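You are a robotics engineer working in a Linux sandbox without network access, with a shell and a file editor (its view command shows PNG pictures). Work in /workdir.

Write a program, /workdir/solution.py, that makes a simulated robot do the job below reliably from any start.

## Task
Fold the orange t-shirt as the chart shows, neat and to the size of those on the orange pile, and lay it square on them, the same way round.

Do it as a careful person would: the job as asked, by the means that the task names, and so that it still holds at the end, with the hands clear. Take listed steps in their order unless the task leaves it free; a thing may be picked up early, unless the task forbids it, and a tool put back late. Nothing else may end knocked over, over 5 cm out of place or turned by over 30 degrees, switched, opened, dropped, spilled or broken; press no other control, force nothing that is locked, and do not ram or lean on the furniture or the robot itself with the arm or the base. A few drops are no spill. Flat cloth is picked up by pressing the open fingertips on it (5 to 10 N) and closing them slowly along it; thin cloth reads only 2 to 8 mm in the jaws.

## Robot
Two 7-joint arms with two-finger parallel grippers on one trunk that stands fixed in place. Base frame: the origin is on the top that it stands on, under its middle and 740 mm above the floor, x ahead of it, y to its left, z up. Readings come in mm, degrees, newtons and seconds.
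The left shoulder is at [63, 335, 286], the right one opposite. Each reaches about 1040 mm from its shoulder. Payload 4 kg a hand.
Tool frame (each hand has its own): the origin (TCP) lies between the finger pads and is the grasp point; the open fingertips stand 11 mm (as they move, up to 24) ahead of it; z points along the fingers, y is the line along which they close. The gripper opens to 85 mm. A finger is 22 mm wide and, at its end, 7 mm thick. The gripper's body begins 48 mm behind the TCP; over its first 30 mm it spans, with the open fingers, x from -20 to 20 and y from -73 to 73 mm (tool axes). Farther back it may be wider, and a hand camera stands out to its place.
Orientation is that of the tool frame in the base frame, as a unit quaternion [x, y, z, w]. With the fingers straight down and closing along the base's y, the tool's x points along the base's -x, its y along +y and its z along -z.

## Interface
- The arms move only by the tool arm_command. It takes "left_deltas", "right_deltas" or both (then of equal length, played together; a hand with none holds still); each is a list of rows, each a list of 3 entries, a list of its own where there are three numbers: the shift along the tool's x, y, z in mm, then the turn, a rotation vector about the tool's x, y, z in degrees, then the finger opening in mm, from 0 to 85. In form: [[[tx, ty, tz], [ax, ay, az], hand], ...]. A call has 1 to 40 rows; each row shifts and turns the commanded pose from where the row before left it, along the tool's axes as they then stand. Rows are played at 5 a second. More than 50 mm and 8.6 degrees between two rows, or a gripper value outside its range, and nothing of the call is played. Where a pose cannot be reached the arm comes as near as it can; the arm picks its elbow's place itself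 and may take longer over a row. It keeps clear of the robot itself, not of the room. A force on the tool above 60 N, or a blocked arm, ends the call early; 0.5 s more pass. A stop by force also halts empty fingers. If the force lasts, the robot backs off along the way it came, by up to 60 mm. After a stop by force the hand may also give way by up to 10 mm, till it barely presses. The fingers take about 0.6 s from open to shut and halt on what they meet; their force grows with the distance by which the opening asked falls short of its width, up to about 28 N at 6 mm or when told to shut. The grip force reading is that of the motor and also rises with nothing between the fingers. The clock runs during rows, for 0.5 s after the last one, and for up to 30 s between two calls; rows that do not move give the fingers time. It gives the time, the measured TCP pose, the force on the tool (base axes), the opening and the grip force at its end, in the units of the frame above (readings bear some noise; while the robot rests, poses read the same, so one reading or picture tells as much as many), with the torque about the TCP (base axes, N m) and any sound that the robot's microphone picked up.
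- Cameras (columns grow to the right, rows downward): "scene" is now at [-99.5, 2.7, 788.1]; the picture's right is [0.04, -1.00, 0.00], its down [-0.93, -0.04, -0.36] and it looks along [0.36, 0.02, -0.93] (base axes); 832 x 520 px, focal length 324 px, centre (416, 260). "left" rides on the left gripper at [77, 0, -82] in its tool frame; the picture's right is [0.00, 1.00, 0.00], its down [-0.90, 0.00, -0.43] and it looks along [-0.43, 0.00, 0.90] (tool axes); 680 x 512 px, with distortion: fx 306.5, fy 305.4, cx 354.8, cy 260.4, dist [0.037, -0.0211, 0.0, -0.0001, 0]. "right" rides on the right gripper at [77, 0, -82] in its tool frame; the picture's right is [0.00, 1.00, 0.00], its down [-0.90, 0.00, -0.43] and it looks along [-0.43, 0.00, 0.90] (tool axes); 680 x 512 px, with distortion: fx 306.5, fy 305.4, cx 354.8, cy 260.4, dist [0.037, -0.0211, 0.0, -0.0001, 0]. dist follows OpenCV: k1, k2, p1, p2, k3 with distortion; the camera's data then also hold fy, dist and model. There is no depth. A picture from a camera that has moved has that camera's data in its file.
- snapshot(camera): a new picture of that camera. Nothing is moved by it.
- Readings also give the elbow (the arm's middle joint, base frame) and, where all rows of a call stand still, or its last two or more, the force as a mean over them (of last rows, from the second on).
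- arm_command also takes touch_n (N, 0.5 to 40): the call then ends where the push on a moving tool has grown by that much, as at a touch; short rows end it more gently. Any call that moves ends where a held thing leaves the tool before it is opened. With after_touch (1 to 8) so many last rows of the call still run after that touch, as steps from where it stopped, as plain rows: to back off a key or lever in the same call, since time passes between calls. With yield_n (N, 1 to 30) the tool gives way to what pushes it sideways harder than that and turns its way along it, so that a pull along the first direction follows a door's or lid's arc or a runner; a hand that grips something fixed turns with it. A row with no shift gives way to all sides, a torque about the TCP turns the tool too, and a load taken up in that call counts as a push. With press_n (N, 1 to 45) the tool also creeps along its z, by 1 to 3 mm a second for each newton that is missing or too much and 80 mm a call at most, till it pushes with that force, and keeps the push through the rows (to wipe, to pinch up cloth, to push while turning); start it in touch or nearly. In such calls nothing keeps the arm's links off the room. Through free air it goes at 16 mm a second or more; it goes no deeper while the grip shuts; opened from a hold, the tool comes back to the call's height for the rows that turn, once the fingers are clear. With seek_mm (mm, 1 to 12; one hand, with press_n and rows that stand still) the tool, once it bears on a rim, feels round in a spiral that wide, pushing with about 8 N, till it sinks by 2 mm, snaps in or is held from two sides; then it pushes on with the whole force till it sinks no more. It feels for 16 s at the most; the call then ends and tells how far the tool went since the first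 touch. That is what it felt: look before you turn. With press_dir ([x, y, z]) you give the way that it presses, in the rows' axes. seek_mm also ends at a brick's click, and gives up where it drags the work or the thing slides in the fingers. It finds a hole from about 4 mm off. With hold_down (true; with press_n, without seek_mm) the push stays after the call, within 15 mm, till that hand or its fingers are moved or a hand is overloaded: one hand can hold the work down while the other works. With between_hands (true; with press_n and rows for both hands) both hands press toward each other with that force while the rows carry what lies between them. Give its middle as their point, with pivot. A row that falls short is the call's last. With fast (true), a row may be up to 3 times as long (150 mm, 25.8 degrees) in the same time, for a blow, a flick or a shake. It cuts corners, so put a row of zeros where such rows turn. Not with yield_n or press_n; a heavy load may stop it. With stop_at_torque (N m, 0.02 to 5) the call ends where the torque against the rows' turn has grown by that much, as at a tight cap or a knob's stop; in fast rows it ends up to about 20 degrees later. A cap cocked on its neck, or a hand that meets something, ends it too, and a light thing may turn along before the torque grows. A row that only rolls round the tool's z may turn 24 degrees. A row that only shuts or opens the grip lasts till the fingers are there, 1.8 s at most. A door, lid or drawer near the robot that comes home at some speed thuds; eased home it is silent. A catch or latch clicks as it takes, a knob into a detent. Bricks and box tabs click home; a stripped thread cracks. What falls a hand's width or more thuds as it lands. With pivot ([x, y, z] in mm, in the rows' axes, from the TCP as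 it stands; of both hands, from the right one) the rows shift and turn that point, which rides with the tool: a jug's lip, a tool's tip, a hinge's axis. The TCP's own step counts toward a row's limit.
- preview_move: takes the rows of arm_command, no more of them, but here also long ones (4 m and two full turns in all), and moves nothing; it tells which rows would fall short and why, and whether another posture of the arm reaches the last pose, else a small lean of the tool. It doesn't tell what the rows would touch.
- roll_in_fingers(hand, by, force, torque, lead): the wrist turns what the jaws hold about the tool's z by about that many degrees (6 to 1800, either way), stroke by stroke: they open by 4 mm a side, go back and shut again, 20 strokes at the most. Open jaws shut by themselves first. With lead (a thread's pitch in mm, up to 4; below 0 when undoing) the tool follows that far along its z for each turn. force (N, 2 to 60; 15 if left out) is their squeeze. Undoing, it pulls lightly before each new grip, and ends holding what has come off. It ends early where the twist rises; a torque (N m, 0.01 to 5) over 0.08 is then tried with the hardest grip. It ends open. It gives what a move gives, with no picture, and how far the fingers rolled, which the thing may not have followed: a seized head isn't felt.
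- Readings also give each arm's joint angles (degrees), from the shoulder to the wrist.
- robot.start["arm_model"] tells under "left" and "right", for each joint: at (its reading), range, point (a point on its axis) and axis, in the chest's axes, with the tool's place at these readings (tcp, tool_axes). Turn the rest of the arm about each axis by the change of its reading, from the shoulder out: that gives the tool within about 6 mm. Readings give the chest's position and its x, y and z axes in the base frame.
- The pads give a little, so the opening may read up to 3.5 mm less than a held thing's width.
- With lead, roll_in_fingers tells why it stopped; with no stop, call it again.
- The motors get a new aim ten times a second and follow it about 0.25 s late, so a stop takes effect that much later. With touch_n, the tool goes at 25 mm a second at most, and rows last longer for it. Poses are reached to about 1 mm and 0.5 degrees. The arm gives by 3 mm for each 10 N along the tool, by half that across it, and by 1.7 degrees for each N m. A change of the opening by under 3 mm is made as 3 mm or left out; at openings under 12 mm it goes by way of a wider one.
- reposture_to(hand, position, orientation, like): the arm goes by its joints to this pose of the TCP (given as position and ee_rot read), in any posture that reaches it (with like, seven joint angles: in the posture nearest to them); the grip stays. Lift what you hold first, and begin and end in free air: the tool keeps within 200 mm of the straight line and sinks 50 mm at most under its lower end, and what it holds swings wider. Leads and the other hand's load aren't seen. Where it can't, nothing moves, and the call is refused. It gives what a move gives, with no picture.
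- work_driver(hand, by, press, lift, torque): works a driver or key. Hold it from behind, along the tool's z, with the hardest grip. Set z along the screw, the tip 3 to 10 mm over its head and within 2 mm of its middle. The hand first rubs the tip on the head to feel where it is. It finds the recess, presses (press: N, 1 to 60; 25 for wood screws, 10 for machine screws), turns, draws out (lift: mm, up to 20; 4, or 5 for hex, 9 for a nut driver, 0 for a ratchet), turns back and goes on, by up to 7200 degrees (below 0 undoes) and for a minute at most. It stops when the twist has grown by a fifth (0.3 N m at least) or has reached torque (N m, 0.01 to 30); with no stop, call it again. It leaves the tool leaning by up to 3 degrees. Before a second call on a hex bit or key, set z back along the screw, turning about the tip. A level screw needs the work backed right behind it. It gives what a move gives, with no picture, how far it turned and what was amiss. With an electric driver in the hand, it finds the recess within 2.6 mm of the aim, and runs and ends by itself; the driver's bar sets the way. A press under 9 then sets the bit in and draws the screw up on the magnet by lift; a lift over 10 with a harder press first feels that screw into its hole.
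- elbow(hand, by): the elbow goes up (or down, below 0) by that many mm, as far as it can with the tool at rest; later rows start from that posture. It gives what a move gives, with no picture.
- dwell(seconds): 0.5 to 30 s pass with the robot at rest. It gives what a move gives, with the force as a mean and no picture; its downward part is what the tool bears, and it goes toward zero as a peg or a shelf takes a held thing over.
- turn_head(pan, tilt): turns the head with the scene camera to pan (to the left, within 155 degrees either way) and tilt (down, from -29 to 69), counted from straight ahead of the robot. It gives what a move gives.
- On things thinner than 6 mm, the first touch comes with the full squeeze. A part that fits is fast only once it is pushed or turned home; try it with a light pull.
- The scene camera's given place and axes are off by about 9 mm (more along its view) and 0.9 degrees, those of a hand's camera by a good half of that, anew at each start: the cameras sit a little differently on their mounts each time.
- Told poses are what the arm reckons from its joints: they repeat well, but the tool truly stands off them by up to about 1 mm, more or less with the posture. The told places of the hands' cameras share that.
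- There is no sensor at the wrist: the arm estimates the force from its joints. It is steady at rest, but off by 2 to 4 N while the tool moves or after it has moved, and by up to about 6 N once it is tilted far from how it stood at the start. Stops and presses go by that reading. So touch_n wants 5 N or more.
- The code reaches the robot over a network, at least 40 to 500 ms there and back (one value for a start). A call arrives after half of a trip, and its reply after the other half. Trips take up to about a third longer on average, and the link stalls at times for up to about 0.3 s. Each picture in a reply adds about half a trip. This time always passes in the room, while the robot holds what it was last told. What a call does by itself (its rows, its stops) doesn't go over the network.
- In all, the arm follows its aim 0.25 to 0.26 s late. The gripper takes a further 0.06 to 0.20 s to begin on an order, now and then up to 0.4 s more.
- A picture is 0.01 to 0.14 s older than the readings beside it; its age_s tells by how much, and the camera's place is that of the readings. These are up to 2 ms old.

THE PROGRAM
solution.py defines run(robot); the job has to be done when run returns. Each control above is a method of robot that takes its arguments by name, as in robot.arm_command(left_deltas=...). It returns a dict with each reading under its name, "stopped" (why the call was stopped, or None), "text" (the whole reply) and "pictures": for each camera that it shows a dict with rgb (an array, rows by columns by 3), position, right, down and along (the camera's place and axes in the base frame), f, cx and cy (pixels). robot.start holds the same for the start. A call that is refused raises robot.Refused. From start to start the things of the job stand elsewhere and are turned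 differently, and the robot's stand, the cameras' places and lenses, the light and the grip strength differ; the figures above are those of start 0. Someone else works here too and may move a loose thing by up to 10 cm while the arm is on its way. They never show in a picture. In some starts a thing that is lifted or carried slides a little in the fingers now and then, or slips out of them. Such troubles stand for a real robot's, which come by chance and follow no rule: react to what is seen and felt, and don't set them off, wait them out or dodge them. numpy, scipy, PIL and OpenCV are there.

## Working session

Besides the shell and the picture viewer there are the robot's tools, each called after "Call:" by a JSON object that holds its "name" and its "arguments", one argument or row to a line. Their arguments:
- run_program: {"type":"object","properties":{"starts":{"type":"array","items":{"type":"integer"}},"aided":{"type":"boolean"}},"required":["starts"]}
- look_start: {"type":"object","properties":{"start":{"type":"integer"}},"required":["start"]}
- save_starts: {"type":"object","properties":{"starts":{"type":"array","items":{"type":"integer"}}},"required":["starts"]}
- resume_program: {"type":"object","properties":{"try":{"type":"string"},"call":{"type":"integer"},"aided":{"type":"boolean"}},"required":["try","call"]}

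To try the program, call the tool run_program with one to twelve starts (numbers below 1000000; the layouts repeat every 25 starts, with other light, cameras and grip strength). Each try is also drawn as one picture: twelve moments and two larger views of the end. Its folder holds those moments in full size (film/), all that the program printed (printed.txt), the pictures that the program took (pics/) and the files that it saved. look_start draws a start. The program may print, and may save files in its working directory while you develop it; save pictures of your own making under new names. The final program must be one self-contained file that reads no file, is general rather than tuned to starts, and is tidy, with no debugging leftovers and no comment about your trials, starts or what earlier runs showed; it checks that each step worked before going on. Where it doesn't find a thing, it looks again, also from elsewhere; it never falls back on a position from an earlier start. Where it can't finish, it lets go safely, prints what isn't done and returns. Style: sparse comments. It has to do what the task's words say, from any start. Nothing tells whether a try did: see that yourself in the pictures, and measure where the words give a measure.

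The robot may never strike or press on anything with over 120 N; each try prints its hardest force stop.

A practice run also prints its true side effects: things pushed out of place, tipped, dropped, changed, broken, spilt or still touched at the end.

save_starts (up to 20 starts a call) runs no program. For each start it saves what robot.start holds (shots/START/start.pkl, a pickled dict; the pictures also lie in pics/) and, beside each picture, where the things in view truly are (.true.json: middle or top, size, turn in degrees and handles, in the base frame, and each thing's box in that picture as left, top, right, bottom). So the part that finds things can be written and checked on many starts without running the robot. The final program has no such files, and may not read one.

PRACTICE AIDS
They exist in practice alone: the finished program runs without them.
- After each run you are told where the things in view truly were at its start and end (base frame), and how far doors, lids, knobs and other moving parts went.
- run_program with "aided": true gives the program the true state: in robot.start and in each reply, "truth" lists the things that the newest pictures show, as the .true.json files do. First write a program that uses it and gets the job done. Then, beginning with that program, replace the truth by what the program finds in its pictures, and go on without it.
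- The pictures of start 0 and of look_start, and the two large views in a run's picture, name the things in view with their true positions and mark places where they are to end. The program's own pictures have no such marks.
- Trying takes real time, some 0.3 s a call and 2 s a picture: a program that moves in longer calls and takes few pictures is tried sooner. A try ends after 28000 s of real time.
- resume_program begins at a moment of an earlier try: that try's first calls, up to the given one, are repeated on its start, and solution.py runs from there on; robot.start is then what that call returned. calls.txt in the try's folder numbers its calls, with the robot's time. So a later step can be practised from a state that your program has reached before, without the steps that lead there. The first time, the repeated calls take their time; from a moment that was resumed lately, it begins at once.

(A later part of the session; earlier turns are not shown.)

```bash
cd /workdir && for s in 0 1 2 4 6 7 8 9 13 16 17 21; do echo "== $s"; grep -E "RETRY|FAILED|!!|plan strain|^end|^pack|^crease|left behind|^strip|^shoulders|^VAR" runs/018_start$s/log.txt | cut -c1-220; done
```

```text
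== 0
VAR {'hem': -16, 'k': (38, 66), 'gather': 42, 'ts': 14.0, 'tv': 84, 'hs': (8.0, 30), 'hin': 20, 'lay': ((218, 190), (123, 125), (38, 60), (-4, 22))}
RETRY spread the hem's corners are not to be seen
crease [112,121,123,123]
crease [116,123,124,127]
strip ['-106', '-114', '-115', '-119', '108', '114', '117', '115']
shoulders 120.0 [13,2] 1
   plan strain 8 row 1/4 L near at [56,112,32,203,8,2,225,153,34,182,5,-22]
pack [165,50] 101 [254,236] [112,107] [[70,-84],[65,84]] 50
   plan strain 8 row 17/17 pair (16, 9) at [220,159,63,181,-16,-14,66,123,60,191,3,-14]
left behind [0.   0.02]
   plan strain 17 row 32/33 R axis at [293,-542,279,100,-16,-52,238,-395,279,107,19,4]
   !! [72,86,-38,27,-15,28,34] [-104,31,41,142,-40,48,108] [72,-629,65,97,-25,-54,26,-473,56,107,26,7] []
   !! [56,66,-32,68,-61,31,50] [-111,6,19,135,-17,59,76] [89,-481,141,118,-38,-51,34,-486,152,114,22,6] ["left hand out of reach, approached as far as the arm can: row 5 (row 5: the arm would meet the robot's body; short
end ('[8,14]', -5.3, '[230,240]', '[6,21]')
== 1
VAR {'hem': -16, 'k': (38, 66), 'gather': 42, 'ts': 14.0, 'tv': 84, 'hs': (0, 25), 'hin': 14, 'lay': ((218, 190), (123, 125), (38, 60), (-4, 22))}
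crease [121,131,132,130]
   plan strain 7 row 1/4 L ball/cap (6, 2) at [77,-171,10,141,10,4,338,-382,12,140,13,17]
crease [115,123,124,125]
strip ['-109', '-119', '-122', '-125', '109', '119', '122', '125']
shoulders 120.0 [11,-14] 4
pack [288,-148] 140 [247,244] [114,104] [[68,-84],[62,84]] 54
left behind [0. 0.]
end ('[7,9]', 0.6, '[237,236]', '[4,11]')
== 2
VAR {'hem': -16, 'k': (38, 66), 'gather': 42, 'ts': 14.0, 'tv': 84, 'hs': (8.0, 30), 'hin': 20, 'lay': ((218, 190), (123, 125), (38, 60), (-4, 22))}
RETRY spread the shirt does not lie spread out
   plan strain 10 row 14/50 R bend at [490,-141,478,99,16,-17,161,-203,478,279,5,3]
   !! [15,13,-11,95,3,71,4] [24,-15,4,124,8,76,19] [418,168,266,149,0,0,229,-316,262,222,-2,-9] []
crease [110,130,131,127]
   !! [95,35,11,143,34,23,-39] [64,30,21,145,10,0,-136] [172,179,17,101,18,18,290,-162,16,101,12,-2] ['right hand out of reach, approached as far as the arm can: row 1 (row 1: joint 4 at its end (1 is at the shoulder); s
crease [115,121,123,126]
strip ['-107', '-115', '-119', '-124', '95', '118', '122', '116']
shoulders 165.0 [-7,13] 2
   plan strain 11 row 5/7 L ball/cap (0, 5) at [89,8,73,21,-18,-17,246,46,73,203,-13,-15]
   plan strain 8 row 1/4 L near at [81,43,33,18,-17,-14,237,81,33,203,-13,-15]
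pack [185,-14] 101 [248,240] [110,104] [[68,-84],[62,84]] 50
   plan strain 17 row 3/3 L near at [76,56,15,181,-20,-14,241,90,15,191,-21,-18]
   !! [27,43,-40,145,-34,-3,-26] [55,59,-10,71,-1,76,-51] [77,53,15,180,-20,-14,239,90,12,191,-21,-18] ['left hand out of reach, approached as far as the arm can: row 1 (row 1: joint 4 at its end (1 is at the shoulder); 
   plan strain 13 row 3/5 L ball/cap (0, 5) at [84,15,66,181,-22,-16,247,51,65,192,-22,-19]
RETRY stack the cloth slipped from the fingers
   plan strain 12 row 2/5 L ball/cap (0, 5) at [86,9,75,180,-26,-14,249,44,74,190,-26,-23]
pack [186,-14] 101 [248,240] [111,106] [[69,-84],[64,84]] 51
   plan strain 18 row 2/2 L near at [76,57,15,181,-20,-14,241,92,15,191,-21,-18]
   !! [28,43,-40,145,-34,-2,-26] [54,60,-12,70,0,77,-52] [79,54,15,181,-20,-14,239,91,12,191,-21,-18] ['left hand out of reach, approached as far as the arm can: row 1 (row 1: joint 4 at its end (1 is at the shoulder); s
   plan strain 12 row 3/5 L ball/cap (0, 5) at [85,16,66,181,-22,-16,248,52,65,192,-22,-20]
RETRY stack the cloth slipped from the fingers
   plan strain 11 row 2/5 L ball/cap (0, 5) at [86,9,76,180,-26,-14,249,44,75,192,-27,-23]
   plan strain 7 row 1/3 L near at [74,76,29,180,-24,-11,234,114,26,191,-26,-19]
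pack [186,-13] 101 [247,241] [109,104] [[67,-84],[62,84]] 50
   plan strain 18 row 3/3 L near at [76,56,15,181,-20,-14,240,91,15,191,-21,-18]
   !! [27,43,-41,145,-46,-4,-14] [53,60,-16,71,4,77,-55] [77,54,15,181,-20,-14,239,91,12,191,-21,-18] ['left hand out of reach, approached as far as the arm can: row 1 (row 1: joint 4 at its end (1 is at the shoulder); s
   plan strain 12 row 3/5 L ball/cap (0, 5) at [84,16,66,182,-23,-19,247,51,65,191,-23,-18]
RETRY stack the cloth slipped from the fingers
   plan strain 12 row 2/5 L ball/cap (0, 5) at [86,10,73,180,-25,-18,249,46,72,191,-27,-19]
FAILED the cloth slipped from the fingers
== 4
VAR {'hem': -16, 'k': (38, 66), 'gather': 42, 'ts': 18.0, 'tv': 84, 'hs': (8.0, 30), 'hin': 20, 'lay': ((218, 190), (123, 125), (38, 60), (-4, 22))}
   plan strain 24 row 25/25 R roll at [308,-63,54,175,0,0,280,-337,55,342,-4,1]
   plan strain 25 row 2/2 R roll at [308,-63,5,175,0,0,280,-337,6,342,-4,1]
   plan strain 8 row 19/52 R bend at [384,46,490,149,5,-5,207,-237,490,317,7,4]
   plan strain 33 row 15/15 L roll at [22,113,55,250,1,4,9,-228,59,260,-5,-28]
   plan strain 33 row 1/2 L roll at [22,113,30,250,1,4,9,-228,35,260,-5,-28]
   plan strain 13 row 1/10 L roll at [33,112,25,250,-1,4,15,-231,19,260,-7,-27]
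crease [114,117,118,118]
crease [116,120,122,124]
strip ['-99', '-107', '-112', '-117', '102', '106', '112', '118']
   plan strain 19 row 31/31 L ball/cap (7, 8) at [19,-211,56,-26,7,5,157,-259,61,164,-29,16]
   plan strain 15 row 1/2 L ball/cap (7, 8) at [20,-211,32,-26,7,5,157,-259,37,164,-28,16]
shoulders 120.0 [0,-8] 3
pack [162,-19] 75 [246,238] [112,104] [[68,-84],[62,84]] 53
   plan strain 8 row 3/3 L near at [94,93,16,155,-22,-10,258,54,18,165,-28,-11]
left behind [0.   0.21]
RETRY stack a layer of the shirt stayed on the table
pack [163,-28] 77 [239,241] [116,100] [[64,-84],[58,84]] 60
   plan strain 13 row 4/5 L ball/cap (0, 5) at [77,20,81,157,-30,-20,241,-15,81,167,-30,-10]
left behind [0.   0.01]
   !! [64,68,-28,49,-28,47,11] [-87,26,16,107,-28,63,57] [60,-484,129,115,-38,-34,107,-698,140,119,20,8] ["left hand out of reach, approached as far as the arm can: row 4 (row 4: the arm would meet the robot's body; shor
end ('[15,3]', 8.5, '[228,232]', '[7,-10]')
== 6
VAR {'hem': -16, 'k': (38, 66), 'gather': 42, 'ts': 14.0, 'tv': 84, 'hs': (8.0, 30), 'hin': 20, 'lay': ((218, 190), (123, 125), (38, 60), (-4, 22))}
   !! [47,38,-36,93,17,61,-56] [68,33,-36,105,11,43,30] [184,-103,124,150,-8,3,-34,110,115,318,-12,3] ['left hand out of reach, approached as far as the arm can: row 10 (row 10: the arm would meet the other arm; short by
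crease [114,128,125,124]
   plan strain 8 row 1/4 L ball/cap (4, 6) at [-25,95,13,130,22,-11,160,-198,12,124,10,-19]
crease [99,124,127,126]
strip ['-107', '-105', '-114', '-124', '88', '114', '118', '117']
shoulders 120.0 [-15,24] 3
pack [193,20] -51 [237,240] [112,104] [[63,-84],[62,84]] 57
   plan strain 17 row 23/23 pair (4, 4) at [307,-4,65,39,-27,-4,181,-106,61,209,-10,10]
   plan strain 17 row 3/3 pair (4, 4) at [307,-4,16,39,-27,-4,181,-106,12,209,-10,10]
   plan strain 11 row 1/5 pair (4, 4) at [283,22,30,39,-29,-7,159,-76,25,208,-9,11]
left behind [0. 0.]
end ('[9,6]', -4.9, '[248,245]', '[11,0]')
== 7
VAR {'hem': -16, 'k': (38, 66), 'gather': 36, 'ts': 14.0, 'tv': 84, 'hs': (8.0, 30), 'hin': 20, 'lay': ((218, 190), (123, 125), (38, 60), (-4, 22))}
   plan strain 11 row 2/2 R near at [11,223,10,103,-6,27,59,-159,7,293,5,-11]
crease [117,124,121,124]
crease [121,126,126,124]
strip ['-111', '-116', '-115', '-123', '109', '116', '118', '119']
shoulders 120.0 [9,-8] -1
pack [158,-5] -75 [247,246] [102,111] [[66,-84],[74,84]] 45
left behind [0.12 0.  ]
   !! [78,67,2,31,-22,73,-142] [-70,7,12,139,5,29,148] [129,-434,100,250,-16,-15,79,-590,115,250,-3,-6] ["left hand out of reach, approached as far as the arm can: row 2 (row 2: the arm would meet the robot's body; short
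end ('[-6,-3]', -2.5, '[240,238]', '[-17,-11]')
== 8
VAR {'hem': -16, 'k': (38, 66), 'gather': 42, 'ts': 14.0, 'tv': 84, 'hs': (8.0, 30), 'hin': 20, 'lay': ((218, 190), (123, 125), (38, 60), (-4, 22))}
crease [117,121,122,119]
   plan strain 8 row 1/3 L ball/cap (6, 2) at [103,-189,10,146,7,3,375,-385,10,144,13,18]
crease [118,120,123,123]
strip ['-106', '-111', '-117', '-120', '106', '112', '116', '120']
shoulders 75.0 [7,2] 0
pack [253,-153] 147 [246,237] [108,106] [[66,-84],[64,84]] 50
   plan strain 8 row 4/4 pair (9, 15) at [186,-222,100,67,9,-18,272,-76,100,227,-4,-21]
left behind [0. 0.]
end ('[-1,5]', 1.9, '[235,238]', '[-6,-3]')
== 9
VAR {'hem': -16, 'k': (38, 66), 'gather': 42, 'ts': 14.0, 'tv': 84, 'hs': (0, 25), 'hin': 14, 'lay': ((218, 190), (123, 125), (38, 60), (-4, 22))}
crease [120,122,118,117]
   plan strain 8 row 1/4 R ball/cap (9, 10) at [40,175,12,89,23,10,30,-182,13,268,19,-11]
crease [116,123,126,125]
strip ['-113', '-117', '-113', '-111', '112', '116', '115', '110']
shoulders 165.0 [4,4] -3
   plan strain 7 row 8/8 R ball/cap (2, 5) at [270,-78,33,173,3,22,88,-53,33,172,-4,7]
pack [179,4] -95 [243,234] [106,108] [[64,-84],[66,84]] 50
   plan strain 10 row 16/16 R near at [245,-93,64,175,-23,16,77,-78,64,185,-21,12]
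   plan strain 21 row 2/2 R near at [245,-93,15,175,-23,16,77,-78,15,185,-21,12]
   !! [56,56,-5,71,-7,79,-52] [23,33,-40,145,-22,10,-33] [244,-93,40,175,-22,16,77,-77,49,184,-21,12] ['right hand out of reach, approached as far as the arm can: row 1 (row 1: joint 4 at its end (1 is at the shoulder); 
   plan strain 21 row 2/2 R near at [245,-93,15,175,-23,16,77,-78,15,185,-21,12]
   !! [56,58,-5,71,-7,76,-51] [6,71,-84,145,82,46,-144] [244,-93,15,175,-23,16,78,-77,32,185,-22,12] ['right hand out of reach, approached as far as the arm can: row 2 (row 2: the arm would meet the other arm; short by 1
   plan strain 21 row 1/1 R near at [245,-93,15,175,-23,16,77,-78,15,185,-21,12]
   !! [60,58,2,71,-12,77,-47] [6,74,-85,145,84,50,-145] [245,-94,15,175,-23,16,78,-77,28,185,-21,12] ['right hand out of reach, approached as far as the arm can: row 1 (row 1: the arm would meet the other arm; short by 1
   !! [58,56,2,77,-12,74,-45] [11,76,-82,142,89,49,-148] [247,-66,11,175,-23,16,75,-48,11,185,-21,12] ['the right forearm leant on something, up to 18 N']
   plan strain 11 row 3/4 R ball/cap (0, 5) at [250,-36,77,175,-22,14,81,-21,77,184,-25,18]
left behind [0.42 0.  ]
RETRY stack a layer of the shirt stayed on the table
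   plan strain 9 row 2/4 R ball/cap (0, 5) at [250,-41,66,175,-25,15,80,-25,66,185,-26,22]
pack [181,3] -98 [231,236] [109,115] [[60,-84],[60,84]] 63
   plan strain 16 row 16/16 R near at [241,-99,66,172,-22,17,74,-76,65,182,-20,13]
   plan strain 28 row 2/2 R near at [241,-99,17,172,-22,17,74,-76,16,182,-20,13]
   !! [53,58,-15,69,1,80,-56] [-78,-47,-99,145,-68,76,33] [240,-99,41,171,-22,17,74,-76,65,182,-20,13] ["right hand out of reach, approached as far as the arm can: row 1 (row 1: the arm would meet the robot's body; short
   plan strain 28 row 2/2 R near at [241,-99,17,172,-22,17,74,-76,16,182,-20,13]
   !! [53,59,-15,69,1,79,-56] [-78,-45,-102,145,-68,72,32] [240,-99,30,171,-22,17,74,-76,64,182,-20,13] ["right hand out of reach, approached as far as the arm can: row 1 (row 1: the arm would meet the robot's body; shor
   plan strain 28 row 2/2 R near at [241,-99,17,172,-22,17,74,-76,16,182,-20,13]
   !! [53,59,-15,69,1,78,-55] [-77,-52,-95,145,-69,82,36] [241,-99,23,171,-22,18,74,-76,60,182,-21,13] ["right hand out of reach, approached as far as the arm can: row 1 (row 1: the arm would meet the robot's body; short
   !! [51,57,-14,77,2,73,-54] [-79,-47,-111,141,-75,70,28] [241,-65,11,172,-22,17,74,-42,44,182,-21,13] []
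RETRY stack the fingers missed the cloth
pack [181,-3] -101 [232,238] [108,108] [[61,-84],[61,84]] 56
   plan strain 21 row 22/22 R near at [238,-103,65,169,-21,18,72,-74,64,179,-20,14]
   !! [49,58,-26,67,9,84,-61] [17,30,-51,145,-9,12,-55] [238,-103,65,169,-21,18,71,-73,74,180,-20,14] ['right hand out of reach, approached as far as the arm can: row 11 (row 11: joint 4 at its end (1 is at the shoulder)
   plan strain 33 row 3/3 R near at [238,-103,16,169,-21,18,72,-74,15,179,-20,14]
   !! [58,57,-6,68,-5,82,-50] [14,32,-55,145,6,12,-70] [238,-103,49,169,-21,18,71,-74,73,180,-20,14] ['right hand out of reach, approached as far as the arm can: row 1 (row 1: joint 4 at its end (1 is at the shoulder); s
   plan strain 33 row 3/3 R near at [238,-103,16,169,-21,18,72,-74,15,179,-20,14]
   !! [58,58,-6,68,-5,81,-50] [16,31,-52,145,-1,12,-62] [238,-103,37,169,-21,18,72,-73,72,180,-20,14] ['right hand out of reach, approached as far as the arm can: row 1 (row 1: joint 4 at its end (1 is at the shoulder); 
   plan strain 33 row 3/3 R near at [238,-103,16,169,-21,18,72,-74,15,179,-20,14]
   !! [58,58,-6,68,-5,80,-50] [17,30,-50,145,-8,11,-55] [238,-103,30,169,-21,18,71,-73,71,180,-20,14] ['right hand out of reach, approached as far as the arm can: row 1 (row 1: joint 4 at its end (1 is at the shoulder); 
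   !! [58,58,-6,69,-5,79,-50] [22,30,-45,145,-20,11,-43] [235,-101,24,169,-21,18,70,-70,65,180,-21,14] ['right hand out of reach, approached as far as the arm can: row 3 (row 3: joint 4 at its end (1 is at the shoulder);
RETRY stack the cloth slipped from the fingers
FAILED the cloth slipped from the fingers
== 13
VAR {'hem': -24, 'k': (38, 66), 'gather': 42, 'ts': 14.0, 'tv': 84, 'hs': (8.0, 30), 'hin': 20, 'lay': ((218, 190), (123, 125), (38, 60), (-4, 22))}
   plan strain 11 row 27/27 R roll at [289,-5,54,187,0,0,328,-280,55,355,4,0]
   plan strain 10 row 1/2 R roll at [289,-6,30,187,0,0,329,-281,30,355,4,0]
   plan strain 13 row 19/19 L ball/cap (4, 6) at [32,142,56,69,3,7,18,-227,59,259,-5,-27]
   plan strain 14 row 2/2 L ball/cap (4, 6) at [32,142,7,69,3,7,18,-227,10,259,-5,-27]
   plan strain 12 row 1/11 L ball/cap (4, 6) at [42,140,25,69,0,7,23,-229,15,259,-8,-27]
crease [118,120,120,118]
crease [117,121,122,127]
strip ['-105', '-109', '-111', '-116', '105', '110', '112', '116']
   plan strain 14 row 2/2 L post at [30,-218,8,-25,11,4,173,-257,12,165,-25,15]
shoulders 120.0 [-1,-6] 2
pack [164,-21] 74 [255,239] [114,106] [[72,-84],[64,84]] 50
left behind [0. 0.]
end ('[-2,8]', 1.1, '[229,226]', '[-6,6]')
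== 16
VAR {'hem': -16, 'k': (38, 66), 'gather': 36, 'ts': 14.0, 'tv': 84, 'hs': (8.0, 30), 'hin': 20, 'lay': ((218, 190), (123, 125), (38, 60), (-4, 22))}
crease [123,126,126,120]
crease [115,123,127,124]
strip ['-113', '-119', '-120', '-115', '111', '119', '122', '116']
shoulders 120.0 [-6,-19] 3
pack [280,-58] 134 [239,251] [102,100] [[66,-84],[64,84]] 44
left behind [0. 0.]
   !! [78,30,20,72,5,65,-69] [26,24,11,78,-6,74,-20] [382,-176,280,187,20,-5,541,-164,282,174,5,2] ['left hand out of reach, approached as far as the arm can: row 16 (row 16: the arm would meet the other arm; short by 8.
end None
== 17
VAR {'hem': -16, 'k': (38, 66), 'gather': 42, 'ts': 18.0, 'tv': 84, 'hs': (8.0, 30), 'hin': 20, 'lay': ((218, 190), (123, 125), (38, 60), (-4, 22))}
RETRY spread the hem's corners are not to be seen
   plan strain 9 row 19/19 L ball/cap (6, 3) at [-12,-190,54,149,0,0,277,-402,55,149,-3,2]
   plan strain 7 row 1/4 L ball/cap (2, 5) at [49,-89,16,148,-16,-13,356,-269,17,149,-12,-19]
crease [120,126,124,127]
crease [115,126,126,123]
strip ['-110', '-117', '-118', '-122', '103', '117', '119', '119']
   plan strain 14 row 1/2 L ball/cap (2, 5) at [108,-13,35,231,-6,-21,27,-163,33,240,1,-14]
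shoulders 75.0 [0,-14] -4
pack [303,-214] -30 [257,241] [107,114] [[65,-84],[72,84]] 50
left behind [0. 0.]
end ('[3,1]', 5.2, '[235,240]', '[12,-9]')
== 21
VAR {'hem': -16, 'k': (38, 66), 'gather': 42, 'ts': 14.0, 'tv': 84, 'hs': (8.0, 30), 'hin': 20, 'lay': ((218, 190), (123, 125), (38, 60), (-4, 22))}
   plan strain 12 row 25/25 R roll at [335,-49,54,175,0,0,311,-324,54,343,0,0]
   plan strain 12 row 2/2 R roll at [335,-49,5,175,0,0,311,-324,5,343,0,0]
   plan strain 28 row 16/16 L roll at [25,117,55,248,1,4,4,-223,58,268,-1,-24]
   plan strain 29 row 2/2 L roll at [25,117,6,248,1,4,4,-223,9,268,-1,-24]
   plan strain 9 row 1/10 L roll at [36,115,26,248,-1,4,10,-225,18,268,-4,-25]
crease [115,120,121,122]
crease [118,123,125,125]
strip ['-101', '-109', '-114', '-117', '103', '109', '113', '120']
   plan strain 13 row 2/2 L post at [32,-222,8,-24,11,4,172,-258,12,166,-25,14]
shoulders 120.0 [7,5] 1
pack [157,-15] 75 [256,230] [112,109] [[70,-84],[67,84]] 50
left behind [0.   0.03]
end ('[-6,5]', 1.1, '[238,228]', '[-6,2]')
```

```bash
cd /workdir && cat dev/motion.py dev/arms.py
```

```text
"""Folds the loose orange t-shirt as the chart shows and lays it on the orange pile."""
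from collections import namedtuple
from contextlib import suppress
from heapq import heappop, heappush
from itertools import product

import cv2
import numpy as np
from scipy import ndimage
from scipy.optimize import least_squares
from scipy.sparse.csgraph import dijkstra
from scipy.spatial.transform import Rotation


class Failed(Exception):
    """A step did not work."""


# ---------------------------------------------------------------- geometry (mm, degrees)

def vec(*a):
    return np.array(a, float)


def norm(v):
    return np.linalg.norm(v, axis=-1)


def unit(v):
    return np.asarray(v, float) / np.maximum(norm(v), 1e-9)[..., None]


def way(degrees):
    return np.stack([np.cos(np.radians(degrees)), np.sin(np.radians(degrees))], -1)


def angle(v):
    return np.degrees(np.arctan2(v[..., 1], v[..., 0]))


def wrap(degrees):
    return (degrees + 180) % 360 - 180


def left_of(v):
    return vec(-v[1], v[0])


def raised(points, z):
    points = np.asarray(points, float)[..., :2]
    return np.concatenate([points, np.broadcast_to(z, points.shape[:-1])[..., None]], -1)


def lattice(first, second):
    return np.stack(np.meshgrid(first, second, indexing="ij"), -1).astype(float)


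class Frame:
    """On the table: u runs toward a shirt's collar, v to the left of that."""

    def __init__(self, origin, degrees):
        self.origin, self.degrees = np.array(origin[:2], float), float(degrees)
        self.u = way(self.degrees)
        self.v = left_of(self.u)

    def at(self, u, v=0.):
        return self.origin + np.multiply.outer(u, self.u) + np.multiply.outer(v, self.v)

    def world(self, points):
        return self.at(*np.moveaxis(np.asarray(points, float), -1, 0))

    def local(self, points):
        d = np.asarray(points)[..., :2] - self.origin
        return np.stack([d @ self.u, d @ self.v], -1)


# ---------------------------------------------------------------- arm model
# A hand pose is [x, y, z of the fingertips, yaw, lean x, lean y]. At zero lean the fingers point
# down; they close across the yaw's direction, and the camera stands out on the opposite side.

HANDS = ("left", "right")
SHOULDER = {"left": vec(60, 330, 286), "right": vec(60, -330, 286)}
UPPER_ARM, FOREARM, WRIST_TO_TIP, TCP_TO_TIP = 421., 314., 333., 23.
# Spheres (x, y, z from the fingertips, radius) in tool axes; the last one is the wrist.
HAND_BALLS = np.array([
    [0, 0, -22, 24], [0, 30, -68, 30], [0, -30, -68, 30], [0, 0, -108, 45], [77, 0, -113, 32],
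    [0, 0, -165, 45], [52, 24, -198, 33], [52, -24, -198, 33], [0, 0, -255, 46], [0, 0, -333, 54]], float)
ARM_RADII, ELBOW = np.r_[HAND_BALLS[:, 3], 46, 46, 50, 62, 62, 62, 64], 13
# Capsules (end, end, radius): the arms' columns and shoulders, then the camera post.
TRUNK = [((60, y, low), (60, y, 290), r) for y in (330, -330) for low, r in ((0, 55), (270, 64))]
TRUNK += [((0, 0, 0), (0, 0, 25), 50), ((0, 0, 85), (45, 0, 85), 27),
          ((0, 0, 100), (-140, 0, 740), 24), ((-120, 0, 780), (-120, 0, 800), 80)]
LEANS = lattice(*[np.arange(-80, 81, 10)] * 2).reshape(-1, 2)
LEANS = LEANS[norm(LEANS) < 84]


def tool_axes(pose):
    flat = pose.reshape(-1, 6)
    lean = Rotation.from_rotvec(np.radians(np.c_[flat[:, 5], -flat[:, 4], 0 * flat[:, 4]]))
    c, s = way(flat[:, 3]).T
    upright = np.stack([-c, -s, 0 * c, -s, c, 0 * c, 0 * c, 0 * c, 0 * c - 1], -1).reshape(-1, 3, 3)
    return (lean.as_matrix() @ upright).reshape(pose.shape[:-1] + (3, 3))


def wrist_of(pose):
    return pose[..., :3] - WRIST_TO_TIP * tool_axes(pose)[..., 2]


def heading(hand, point):
    inward = -30 if hand == "left" else 30
    return wrap(angle(point[..., :2] - SHOULDER[hand][:2]) - inward) + inward


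def arm_shape(hand, pose):
    """Spheres along the arm with its elbow up, and by how much it oversteps its joint ranges."""
    axes = tool_axes(pose)
    balls = pose[..., None, :3] + HAND_BALLS[:, :3] @ np.swapaxes(axes, -1, -2)
    wrist, shoulder = balls[..., -1, :], SHOULDER[hand]
    reach = wrist - shoulder
    span, ahead = norm(reach), unit(reach)
    up = unit(vec(0, 0, 1) - ahead * ahead[..., 2:])
    held = span.clip(150, 734)[..., None]
    along = (held ** 2 + UPPER_ARM ** 2 - FOREARM ** 2) / (2 * held)
    elbow = shoulder + along * ahead + np.sqrt((UPPER_ARM ** 2 - along ** 2).clip(0)) * up
    forearm = unit(wrist - elbow)
    bend = np.degrees(np.arccos((forearm * axes[..., 2]).sum(-1).clip(-1, 1)))
    hinge = np.cross(forearm, axes[..., 2]) + .3 * np.cross(up, ahead)
    roll = pose[..., 3] - heading(hand, wrist) - 180
    roll += wrap(angle((hinge[..., None] * axes[..., [1, 0]]).sum(-2) * vec(-1, 1)) - roll)
    # An arm that reaches past the other one's column has to pass in front of it.
    tip_past, wrist_past = (-np.sign(shoulder[1]) * p[..., 1] - 330 for p in (pose, wrist))
    share = (tip_past / (tip_past - wrist_past).clip(1)).clip(0, 1)
    behind = (150 - pose[..., 0] - share * (wrist[..., 0] - pose[..., 0])) * (tip_past / 40).clip(0, 1)
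    over = np.stack([252 - span, span - 712, 3 * (bend - 106), 2 * (abs(roll) - 155),
                     130 - norm(reach[..., :2]), behind], -1)
    links = [wrist + (elbow - wrist) * k for k in (.25, .5, .75, 1)]
    links += [elbow + (shoulder - elbow) * k for k in (.22, .44, .66)]
    return np.concatenate([balls, np.stack(links, -2)], -2), over


def capsule_gap(balls, radii, capsules):
    a, b = (np.array([c[i] for c in capsules], float) for i in (0, 1))
    d = balls[..., None, :] - a
    k = ((d * (b - a)).sum(-1) / ((b - a) ** 2).sum(-1)).clip(0, 1)
    gap = norm(d - k[..., None] * (b - a)) - radii[:, None] - [c[2] for c in capsules]
    return gap.reshape(balls.shape[:-2] + (-1,))


def arm_strain(hand, pose, obstacles, spare=0.):
    balls, over = arm_shape(hand, pose)
    n = len(HAND_BALLS) + 2
    near = 14 + spare - np.concatenate([capsule_gap(balls[..., :n, :], ARM_RADII[:n], TRUNK + obstacles),
                                        capsule_gap(balls[..., n:, :], ARM_RADII[n:] + 14, TRUNK[-2:])], -1)
    low = 8 + ARM_RADII[3:n] - balls[..., 3:n, 2]
    return balls, np.concatenate([over + spare * vec(1, 1, 1, 2, 0, 0), near, low], -1).clip(0)


def pair_strain(a, b, spare=0.):
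    square = (a * a).sum(-1)[..., None] + (b * b).sum(-1)[..., None, :] - 2 * a @ np.swapaxes(b, -1, -2)
    gap = np.sqrt(square.clip(0)) - ARM_RADII[:, None] - ARM_RADII
    return (20 + spare - gap).clip(0).reshape(gap.shape[:-2] + (-1,))


def strain(poses, obstacles, spare=0.):
    a, left = arm_strain("left", poses[..., :6], obstacles, spare)
    b, right = arm_strain("right", poses[..., 6:], obstacles, spare)
    return np.concatenate([left, right, pair_strain(a, b, spare)], -1)


def relax(wish, weight, obstacles, spare, guess):
    """Bends a two-hand path (knots by 12) as little as it takes to be reachable and clear."""
    n = len(wish)
    diff = np.diff(np.eye(n), axis=0)
    smooth = np.kron(diff.T @ diff, np.diag(np.tile([.12, .12, .12, .3, .35, .35], 2) ** 2))
    spring = smooth + np.diag(weight.ravel() ** 2)
    probes = np.r_[np.zeros((1, 12)), .05 * np.eye(12)]

    def cost(x):
        d = (x - wish).ravel()
        return d @ spring @ d + (strain(x[1:], obstacles, spare) ** 2).sum()

    x, best = guess, cost(guess)
    for _ in range(25):
        if best < 1e-3:
            break
        r = strain(x[:, None] + probes, obstacles, spare)
        r[0] = 0
        jac = (r[:, 1:] - r[:, :1]) / .05
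        hess = spring.copy()
        for i in range(n):
            hess[12 * i:12 * i + 12, 12 * i:12 * i + 12] += jac[i] @ jac[i].T
        grad = spring @ (x - wish).ravel() + (jac @ r[:, 0, :, None]).ravel()
        step = -np.linalg.solve(hess, grad).reshape(n, 12)
        step *= min(1, 40 / max(abs(step).max(), 1e-9))
        trials = ((cost(x + k * step), x + k * step) for k in (1, .4, .15, .05))
        lower, trial = next((t for t in trials if t[0] < best), (None, None))
        if trial is None:
            break
        x, gain, best = trial, best - lower, lower
        if gain < .003 * best:
            break
    return x, best + (strain(rows_of(x), obstacles) ** 2).sum()


def choose_leans(path, weight, obstacles, spare):
    """Gives each hand in turn the smoothest run of leans that is reachable and clear."""
    jump = .25 * ((LEANS[:, None] - LEANS) ** 2).sum(-1)
    path = path.copy()
    strains = [(arm_strain(h, path[:, 6 * i:6 * i + 6], obstacles)[1] ** 2).sum() for i, h in enumerate(HANDS)]
    for i in np.argsort(strains)[::-1]:
        own, other = slice(6 * i, 6 * i + 6), slice(6 - 6 * i, 12 - 6 * i)
        poses = path[:, None, own].repeat(len(LEANS), 1)
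        poses[..., 4:] = LEANS
        balls, over = arm_strain(HANDS[i], poses, obstacles, spare)
        clash = pair_strain(balls, arm_shape(HANDS[1 - i], path[:, None, other])[0], spare)
        pull = (LEANS - path[:, None, own][..., 4:]) * weight[:, None, own][..., 4:]
        cost = (over ** 2).sum(-1) + .3 * (clash ** 2).sum(-1) + (pull ** 2).sum(-1)
        for k in range(1, len(path)):
            cost[k] += (cost[k - 1] + jump).min(1)
        pick = cost[-1].argmin()
        for k in range(len(path) - 1, 0, -1):
            if weight[k, own][4] < 5:
                path[k, own] = poses[k, pick]
            pick = (cost[k - 1] + jump[pick]).argmin()
    return path


def detour(start, goal, obstacles):
    """The best chain of random stops between two poses of both hands."""
    rng = np.random.default_rng(0)
    share, stray = (rng.choice(values, (700, 2)).repeat(6, 1) for values in ((0, 0, .5, 1, 1), (0, 1, 1)))
    stops = start + share * (goal - start) + stray * rng.normal(0, np.tile([110, 110, 90, 40, 15, 15], 2), (700, 12))
    stops[:, 2::6] = stops[:, 2::6].clip(100, 480)
    stops = rng.permutation(np.unique(stops, axis=0))
    stops = np.vstack([start, goal, stops[np.argsort(strain(stops, obstacles, 5.).max(-1), kind="stable")[:56]]])
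    i, j = np.triu_indices(len(stops), 1)
    samples = stops[i, None] + np.linspace(.04, .96, 12)[:, None] * (stops[j] - stops[i])[:, None]
    graph = np.zeros((len(stops),) * 2)
    graph[i, j] = 1 + knots(stops[j] - stops[i]) * (1 + (strain(samples, obstacles) ** 2).sum(-1).mean(-1) / 30)
    onward, chain = dijkstra(graph, False, 1, True)[1], [0]
    while onward[chain[-1]] != 1:
        chain.append(onward[chain[-1]])
    return stops[chain[1:]]


def rows_of(path, mm=46.):
    """A two-hand path in even steps that fit the rows of a command."""
    clock = np.r_[0, np.cumsum(knots(np.diff(path, axis=0), mm, 7.8) + 1e-6)]
    ticks = np.linspace(0, clock[-1], int(np.ceil(clock[-1])) + 1)[1:]
    return np.stack([np.interp(ticks, clock, column) for column in path.T], -1)


def knots(change, mm=60., degrees=25.):
    """How many steps of that size a change of both hands' poses takes."""
    d = change.reshape(change.shape[:-1] + (2, 6))
    return np.maximum((norm(d[..., :3]) + .4 * norm(d[..., 4:])) / mm, norm(d[..., 3:]) / degrees).max(-1)


# ---------------------------------------------------------------- motion

# How firmly each number of a pose is kept.
FIXED = vec(30, 30, 30, 30, 30, 30)
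ON_TRACK = vec(5, 5, 5, .4, .2, .2)
ROUGHLY = vec(.4, .4, 3, .1, .2, .2)
PARKED = vec(.3, .3, .3, .02, .1, .1)
LOOSE = vec(.06, .06, .08, .03, .05, .05)

# A pinch: where it ends, the direction in which the fingers close, and by how much that may be off.
Grip = namedtuple("Grip", "point closing slack")
# A moment of a carry: a point for each grip, and how far the cloth has turned since the pinch.
Key = namedtuple("Key", "points turn")
# Two grips, the fingers' opening for them, the track from there and the direction in which the cloth is laid.
# In a scoop the hand leans by that angle: the inner finger pins the layers, the outer one ploughs along the table.
Move = namedtuple("Move", "grips bite track onward scoop", defaults=[np.zeros(2), 0.])
LAY_LEAN = 22.


def slide(move, grip):
    """How the hand moves while its fingers close."""
    half = move.bite / 2 * (move.scoop > 0)
    return np.r_[half * way(grip.closing), -max(2, half * np.sin(np.radians(move.scoop)) - 2.5)]


class Arms:
    def __init__(self, robot):
        self.robot, self.obstacles, self.trail, self.outward = robot, [], [], np.zeros(2)
        self.pose, self.opening, self.holding = {}, {}, {}
        self.read(robot.start)
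        for h in HANDS:
            width = robot.start[h + "_gripper_width"]
            self.opening[h] = min(width, 85.) if width > 12 else 0.

    def read(self, reply):
        self.reply = reply
        for h in HANDS:
            rot = Rotation.from_quat(reply[h + "_ee_rot"])
            z = rot.apply([0, 0, 1])
            lean = unit(z[:2]) * np.degrees(np.arccos(np.clip(-z[2], -1, 1)))
            x = (Rotation.from_rotvec(np.radians([-lean[1], lean[0], 0])) * rot).apply([-1, 0, 0])
            tip = reply[h + "_position"] + TCP_TO_TIP * z
            roll = reply[h + "_joint angles"][6] * (-1 if h == "left" else 1)
            near = heading(h, tip - WRIST_TO_TIP * z) + 180 + roll
            self.pose[h] = np.r_[tip, near + wrap(angle(x) - near), lean]

    def deltas(self, hand, path, widths):
        poses = np.vstack([self.pose[hand], path])
        axes = tool_axes(poses)
        back = np.swapaxes(axes[:-1], 1, 2)
        shifts = (back @ np.diff(poses[:, :3] - TCP_TO_TIP * axes[..., 2], axis=0)[..., None])[..., 0]
        turns = Rotation.from_matrix(back @ axes[1:]).as_rotvec(degrees=True)
        shifts *= np.minimum(1, 49.9 / norm(shifts).clip(1))[:, None]
        turns *= np.minimum(1, 8.55 / norm(turns).clip(1))[:, None]
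        return [[s.tolist(), t.tolist(), float(w)] for s, t, w in zip(shifts, turns, widths)]

    def send(self, paths, openings=None, **options):
        """Plays up to 40 poses for each hand in paths; tells whether the hands got there."""
        widths = {h: (openings or {}).get(h, [self.opening[h]] * len(path)) for h, path in paths.items()}
        rows = {h + "_deltas": self.deltas(h, path, widths[h]) for h, path in paths.items()}
        self.read(self.robot.arm_command(**rows, **options))
        self.opening.update({h: widths[h][-1] for h in paths})
        log_move(self, paths)  # DEV
        return not self.reply["stopped"] and all(
            norm(self.pose[h][:3] - path[-1, :3]) < 12 and norm(self.pose[h][3:] - path[-1, 3:]) < 8
            for h, path in paths.items())

    def both(self):
        return np.r_[self.pose["left"], self.pose["right"]]

    def route(self, ways, spare=0., poses=None):
        """ways: for each moving hand, a list of (pose, weight). Returns knots, their legs and the cost."""
        poses = poses or self.pose
        wish, weight, legs = [np.r_[poses["left"], poses["right"]]], [np.r_[FIXED, FIXED]], [0]
        last = weight[0]
        for i in range(max(map(len, ways.values()))):
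            aims = [ways[h][i] if h in ways else (poses[h], FIXED) for h in HANDS]
            goal, hold = (np.concatenate(part) for part in zip(*aims))
            start = wish[-1]
            n = int(np.ceil(max(knots(goal - start), .01)))
            for k in range(1, n + 1):
                wish.append(start + (goal - start) * k / n)
                weight.append(hold if k == n else np.minimum(hold, last))
                legs.append(i)
            last = hold
        task = np.array(wish), np.array(weight), self.obstacles, spare
        path, cost = relax(*task, task[0])
        if cost > 200:
            path, cost = min((path, cost), relax(*task, choose_leans(*task)), key=lambda found: found[1])
        return path, np.array(legs), cost

    def follow(self, ways, step=46., opening=None, leave=0):
        """Plays all but the last `leave` legs. Where the arms fall short, the rest is planned anew with more room."""
        for spare in (0., 6., 14.):
            path, legs, _ = self.route(ways, spare)
            path = path[legs <= legs[-1] - leave]
            rows = rows_of(path, step)
            log_plan(rows, self.obstacles)  # DEV
            swing = max(np.ptp(heading(h, wrist_of(rows[:, 6 * i:6 * i + 6]))) for i, h in enumerate(HANDS))
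            for part in np.array_split(rows, int(max(len(rows) / 40.5, min(swing / 60, len(rows) / 6))) + 1):
                paths = {h: part[:, 6 * i:6 * i + 6] for i, h in enumerate(HANDS) if h in ways}
                arrived = self.send(paths, {h: [w] * len(part) for h, w in (opening or {}).items()})
                self.raise_elbows()
                self.trail += list(part[:knots(part - self.both()).argmin() + 1][::-3][::-1])
                if not arrived:
                    break
            else:
                return True
            if self.lost():
                break
            knot = knots(path - self.both()).argmin()
            ways = {h: w[legs[min(knot + 1, len(path) - 1)]:] for h, w in ways.items()}
        return False

    def travel(self, goals, opening=None, hold=FIXED):
        """Empty hands go up, across and down to their goals; by a detour, if they would meet."""
        rise, goal = self.both(), np.concatenate([goals[h] for h in HANDS])
        over, high = goal.copy(), np.minimum(rise, goal)[2::6].clip(100)
        rise[2::6], over[2::6] = np.maximum(high, rise[2::6]), np.maximum(high, goal[2::6])

        def ways(stops):
            chain = [(rise, ROUGHLY), *((stop, LOOSE) for stop in stops), (over, np.minimum(hold, ROUGHLY)), (goal, hold)]
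            return {h: [(poses[6 * i:6 * i + 6], weight) for poses, weight in chain] for i, h in enumerate(HANDS)}

        def worst(choice):
            return strain(rows_of(self.route(choice)[0]), self.obstacles).max()

        middle = (rise + over) / 2
        middle[2::6] += (.2 * norm((over - rise).reshape(2, 6)[:, :2])).clip(None, 60)
        choice = ways([middle])
        if worst(choice) > 7:
            choice = min(choice, ways(detour(rise, over, self.obstacles)), key=worst)
            log('   detour', len(choice['left']))  # DEV
        return self.follow(choice, opening=opening)

    def drift(self, hand):
        return norm(self.reply[hand + "_elbow"] - arm_shape(hand, self.pose[hand])[0][ELBOW])

    def raise_elbows(self):
        """The elbows lag sideways in long swings, and then get in the other arm's way."""
        for h in HANDS:
            if self.drift(h) > 60 and self.pose[h][2] > 45:
                before = self.drift(h), self.reply['time']  # DEV
                self.read(self.robot.elbow(hand=h, by=300))
                log('   elbow', h, I([before[0], self.drift(h)]), '%.1f' % (self.reply['time'] - before[1]), I(self.reply[h + '_joint angles']))  # DEV

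    def unwind(self):
        """Brings the shoulder joints back to the middle of their ranges; the hands have to be in free air."""
        for h, sign in zip(HANDS, (-1, 1)):
            joints = self.reply[h + "_joint angles"]
            if abs(joints[2]) > 12 or joints[1] < 0:
                ahead = heading(h, self.pose[h])
                like = [sign * ahead, 20, 0, 100, 0, 60, sign * (self.pose[h][3] - ahead - 180)]
                with suppress(self.robot.Refused):
                    self.read(self.robot.reposture_to(
                        hand=h, position=self.reply[h + "_position"], orientation=self.reply[h + "_ee_rot"],
                        like=[float(q) for q in like]))

    def stances(self, hand, move, i, yaw):
        """The hand's best poses with their costs, at the start of grip i and at each key."""
        grip = move.grips[i]
        off, lean = lattice(np.linspace(-grip.slack, grip.slack, 3), np.arange(-44, 45, 4)).reshape(-1, 2).T
        # Leaning, the fingertips touch with a corner.
        corner = 11 * np.cos(np.radians(lean)) * np.clip(lean / 10, -1, 1)
        ahead = way(yaw + off)
        poses = np.c_[grip.point[:2] - slide(move, grip)[:2] + ahead * corner[:, None],
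                      grip.point[2] + 11 * abs(np.sin(np.radians(lean))), yaw + off,
                      ahead * lean[:, None] + move.scoop * way(grip.closing + off)]
        sets = [(poses, (lean / 4) ** 2 + (off / 6) ** 2 + ((yaw - self.pose[hand][3]) / 60) ** 2)]
        for key in move.track:
            easy = heading(hand, key.points[i]) + 180
            twisted = np.clip(yaw + key.turn, easy - 145, easy + 145)
            poses = np.c_[np.tile(np.r_[key.points[i], twisted], (len(LEANS), 1)), LEANS]
            sets.append((poses, (norm(LEANS) / 12) ** 2 + ((twisted - yaw - key.turn) / 4) ** 2))
        found = []
        for poses, cost in sets:
            balls, over = arm_strain(hand, poses, self.obstacles)
            cost = cost + (over ** 2).sum(-1)
            keep = np.argsort(cost)[:36]
            found.append((poses[keep], balls[keep], cost[keep]))
        return found

    def holds(self, move, count):
        """The best ways for the two hands to take two grips, judged at each key by itself: (cost, poses)."""
        options = {}
        for h, (i, grip) in product(HANDS, enumerate(move.grips)):
            ahead = heading(h, grip.point) + 180
            yaws = ahead + wrap(grip.closing + 90 - ahead) + 180 * np.arange(-2, 3)
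            options[h, i] = [self.stances(h, move, i, yaw) for yaw in yaws if abs(yaw - ahead) < 200]
        pairs = [(sum(s[2][0] for s in a + b), hands, a, b) for hands in (HANDS, HANDS[::-1])
                 for a, b in product(options[hands[0], 0], options[hands[1], 1])]
        found = []
        for least, hands, a, b in sorted(pairs, key=lambda pair: pair[0]):
            if len(found) >= count and least > found[count - 1][0]:
                break
            costs = [p[2][:, None] + q[2] + (pair_strain(p[1][:, None], q[1], 12.) ** 2).sum(-1) for p, q in zip(a, b)]
            i, j = np.unravel_index(costs[0].argmin(), costs[0].shape)
            found.append((sum(c.min() for c in costs), dict(zip(hands, (a[0][0][i], b[0][0][j])))))
            found.sort(key=lambda hold: hold[0])
        return found[:count]

    def choose(self, move):
        """The cost and the hands' poses, in the grips' order, from which they can best follow the track."""
        best = (np.inf, None)
        for cost, poses in self.holds(move, 5):
            if cost < best[0]:
                ways = self.along(self.grasp(poses, move), move, poses)
                best = min(best, (cost + self.route(ways, 0., poses)[2], poses), key=lambda hold: hold[0])
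        return best

    @staticmethod
    def grasp(poses, move):
        return {h: (pose[3], pose[:2] + slide(move, grip)[:2] - grip.point[:2])
                for (h, pose), grip in zip(poses.items(), move.grips)}

    @staticmethod
    def along(holding, move, poses):
        """The ways of holding hands through the track's keys; they end leaning back toward the laid cloth."""
        ways = {}
        for i, (h, (yaw, offset)) in enumerate(holding.items()):
            leans = np.linspace(poses[h][4:], -LAY_LEAN * move.onward, len(move.track) + 1)[1:]
            ways[h] = [(np.r_[Frame(key.points[i], key.turn).at(*offset), key.points[i, 2], yaw + key.turn, lean], ON_TRACK)
                       for key, lean in zip(move.track, leans)]
        return ways

    def take(self, move):
        """Presses the open fingertips on the cloth and closes them slowly."""
        cost, poses = self.choose(move)
        log('take', I(cost), {h: I(p) for h, p in poses.items()})  # DEV
        above, down = ({h: p + vec(0, 0, z, 0, 0, 0) for h, p in poses.items()} for z in (50, 1))
        if not self.travel(above, {h: move.bite for h in poses}):
            raise Failed("the hands could not get above the cloth")
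        self.follow({h: [(p, FIXED)] for h, p in down.items()}, 25.)
        closing = vec(1, 1, 1, .8, .6, .4, .2, 0, 0, 0)
        self.send({h: self.pose[h] + np.outer(1 - closing, np.r_[slide(move, grip), 0, 0, 0])
                   for h, grip in zip(poses, move.grips)}, {h: move.bite * closing for h in poses}, press_n=7.5)
        self.holding, self.outward = self.grasp(poses, move), -way(move.grips[0].closing)
        self.trail = [self.both() + np.tile([0, 0, 14, 0, 0, 0], 2)]
        if self.lost():
            raise Failed("the fingers missed the cloth")

    def lost(self):
        return any(self.reply[h + "_gripper_width"] < .9 for h in self.holding)

    def carry(self, move, step, start=0, stop=None):
        """Follows that part of the track."""
        ways = self.along(self.holding, move._replace(track=move.track[start:]), self.pose)
        arrived = self.follow(ways, step, leave=len(move.track[stop:]) if stop else 0)
        if self.lost() or not arrived:
            raise Failed("the cloth slipped from the fingers" if self.lost() else "a hand fell short")

    def put_back(self):
        """Lays what the hands still hold down where they took it."""
        if self.holding:
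            self.follow({h: [(poses[6 * i:6 * i + 6], ON_TRACK) for poses in self.trail[::-1]]
                         for i, h in enumerate(HANDS)}, 26.)
            self.let_go(self.outward)

    def let_go(self, onward=np.zeros(2)):
        """Opens the fingers; sweeping on, the hinder one wipes the pinched end flat."""
        hands, self.holding = list(self.holding), {}
        step, width = np.r_[onward, 0, 0, 0, 0], 26. if onward.any() else 36.
        if hands:
            self.send({h: np.tile(self.pose[h] + 10 * step, (2, 1)) for h in hands}, {h: [width] * 2 for h in hands})
        if hands and onward.any():
            self.follow({h: [(self.pose[h] + 40 * step, ROUGHLY)] for h in hands}, 14.)
```

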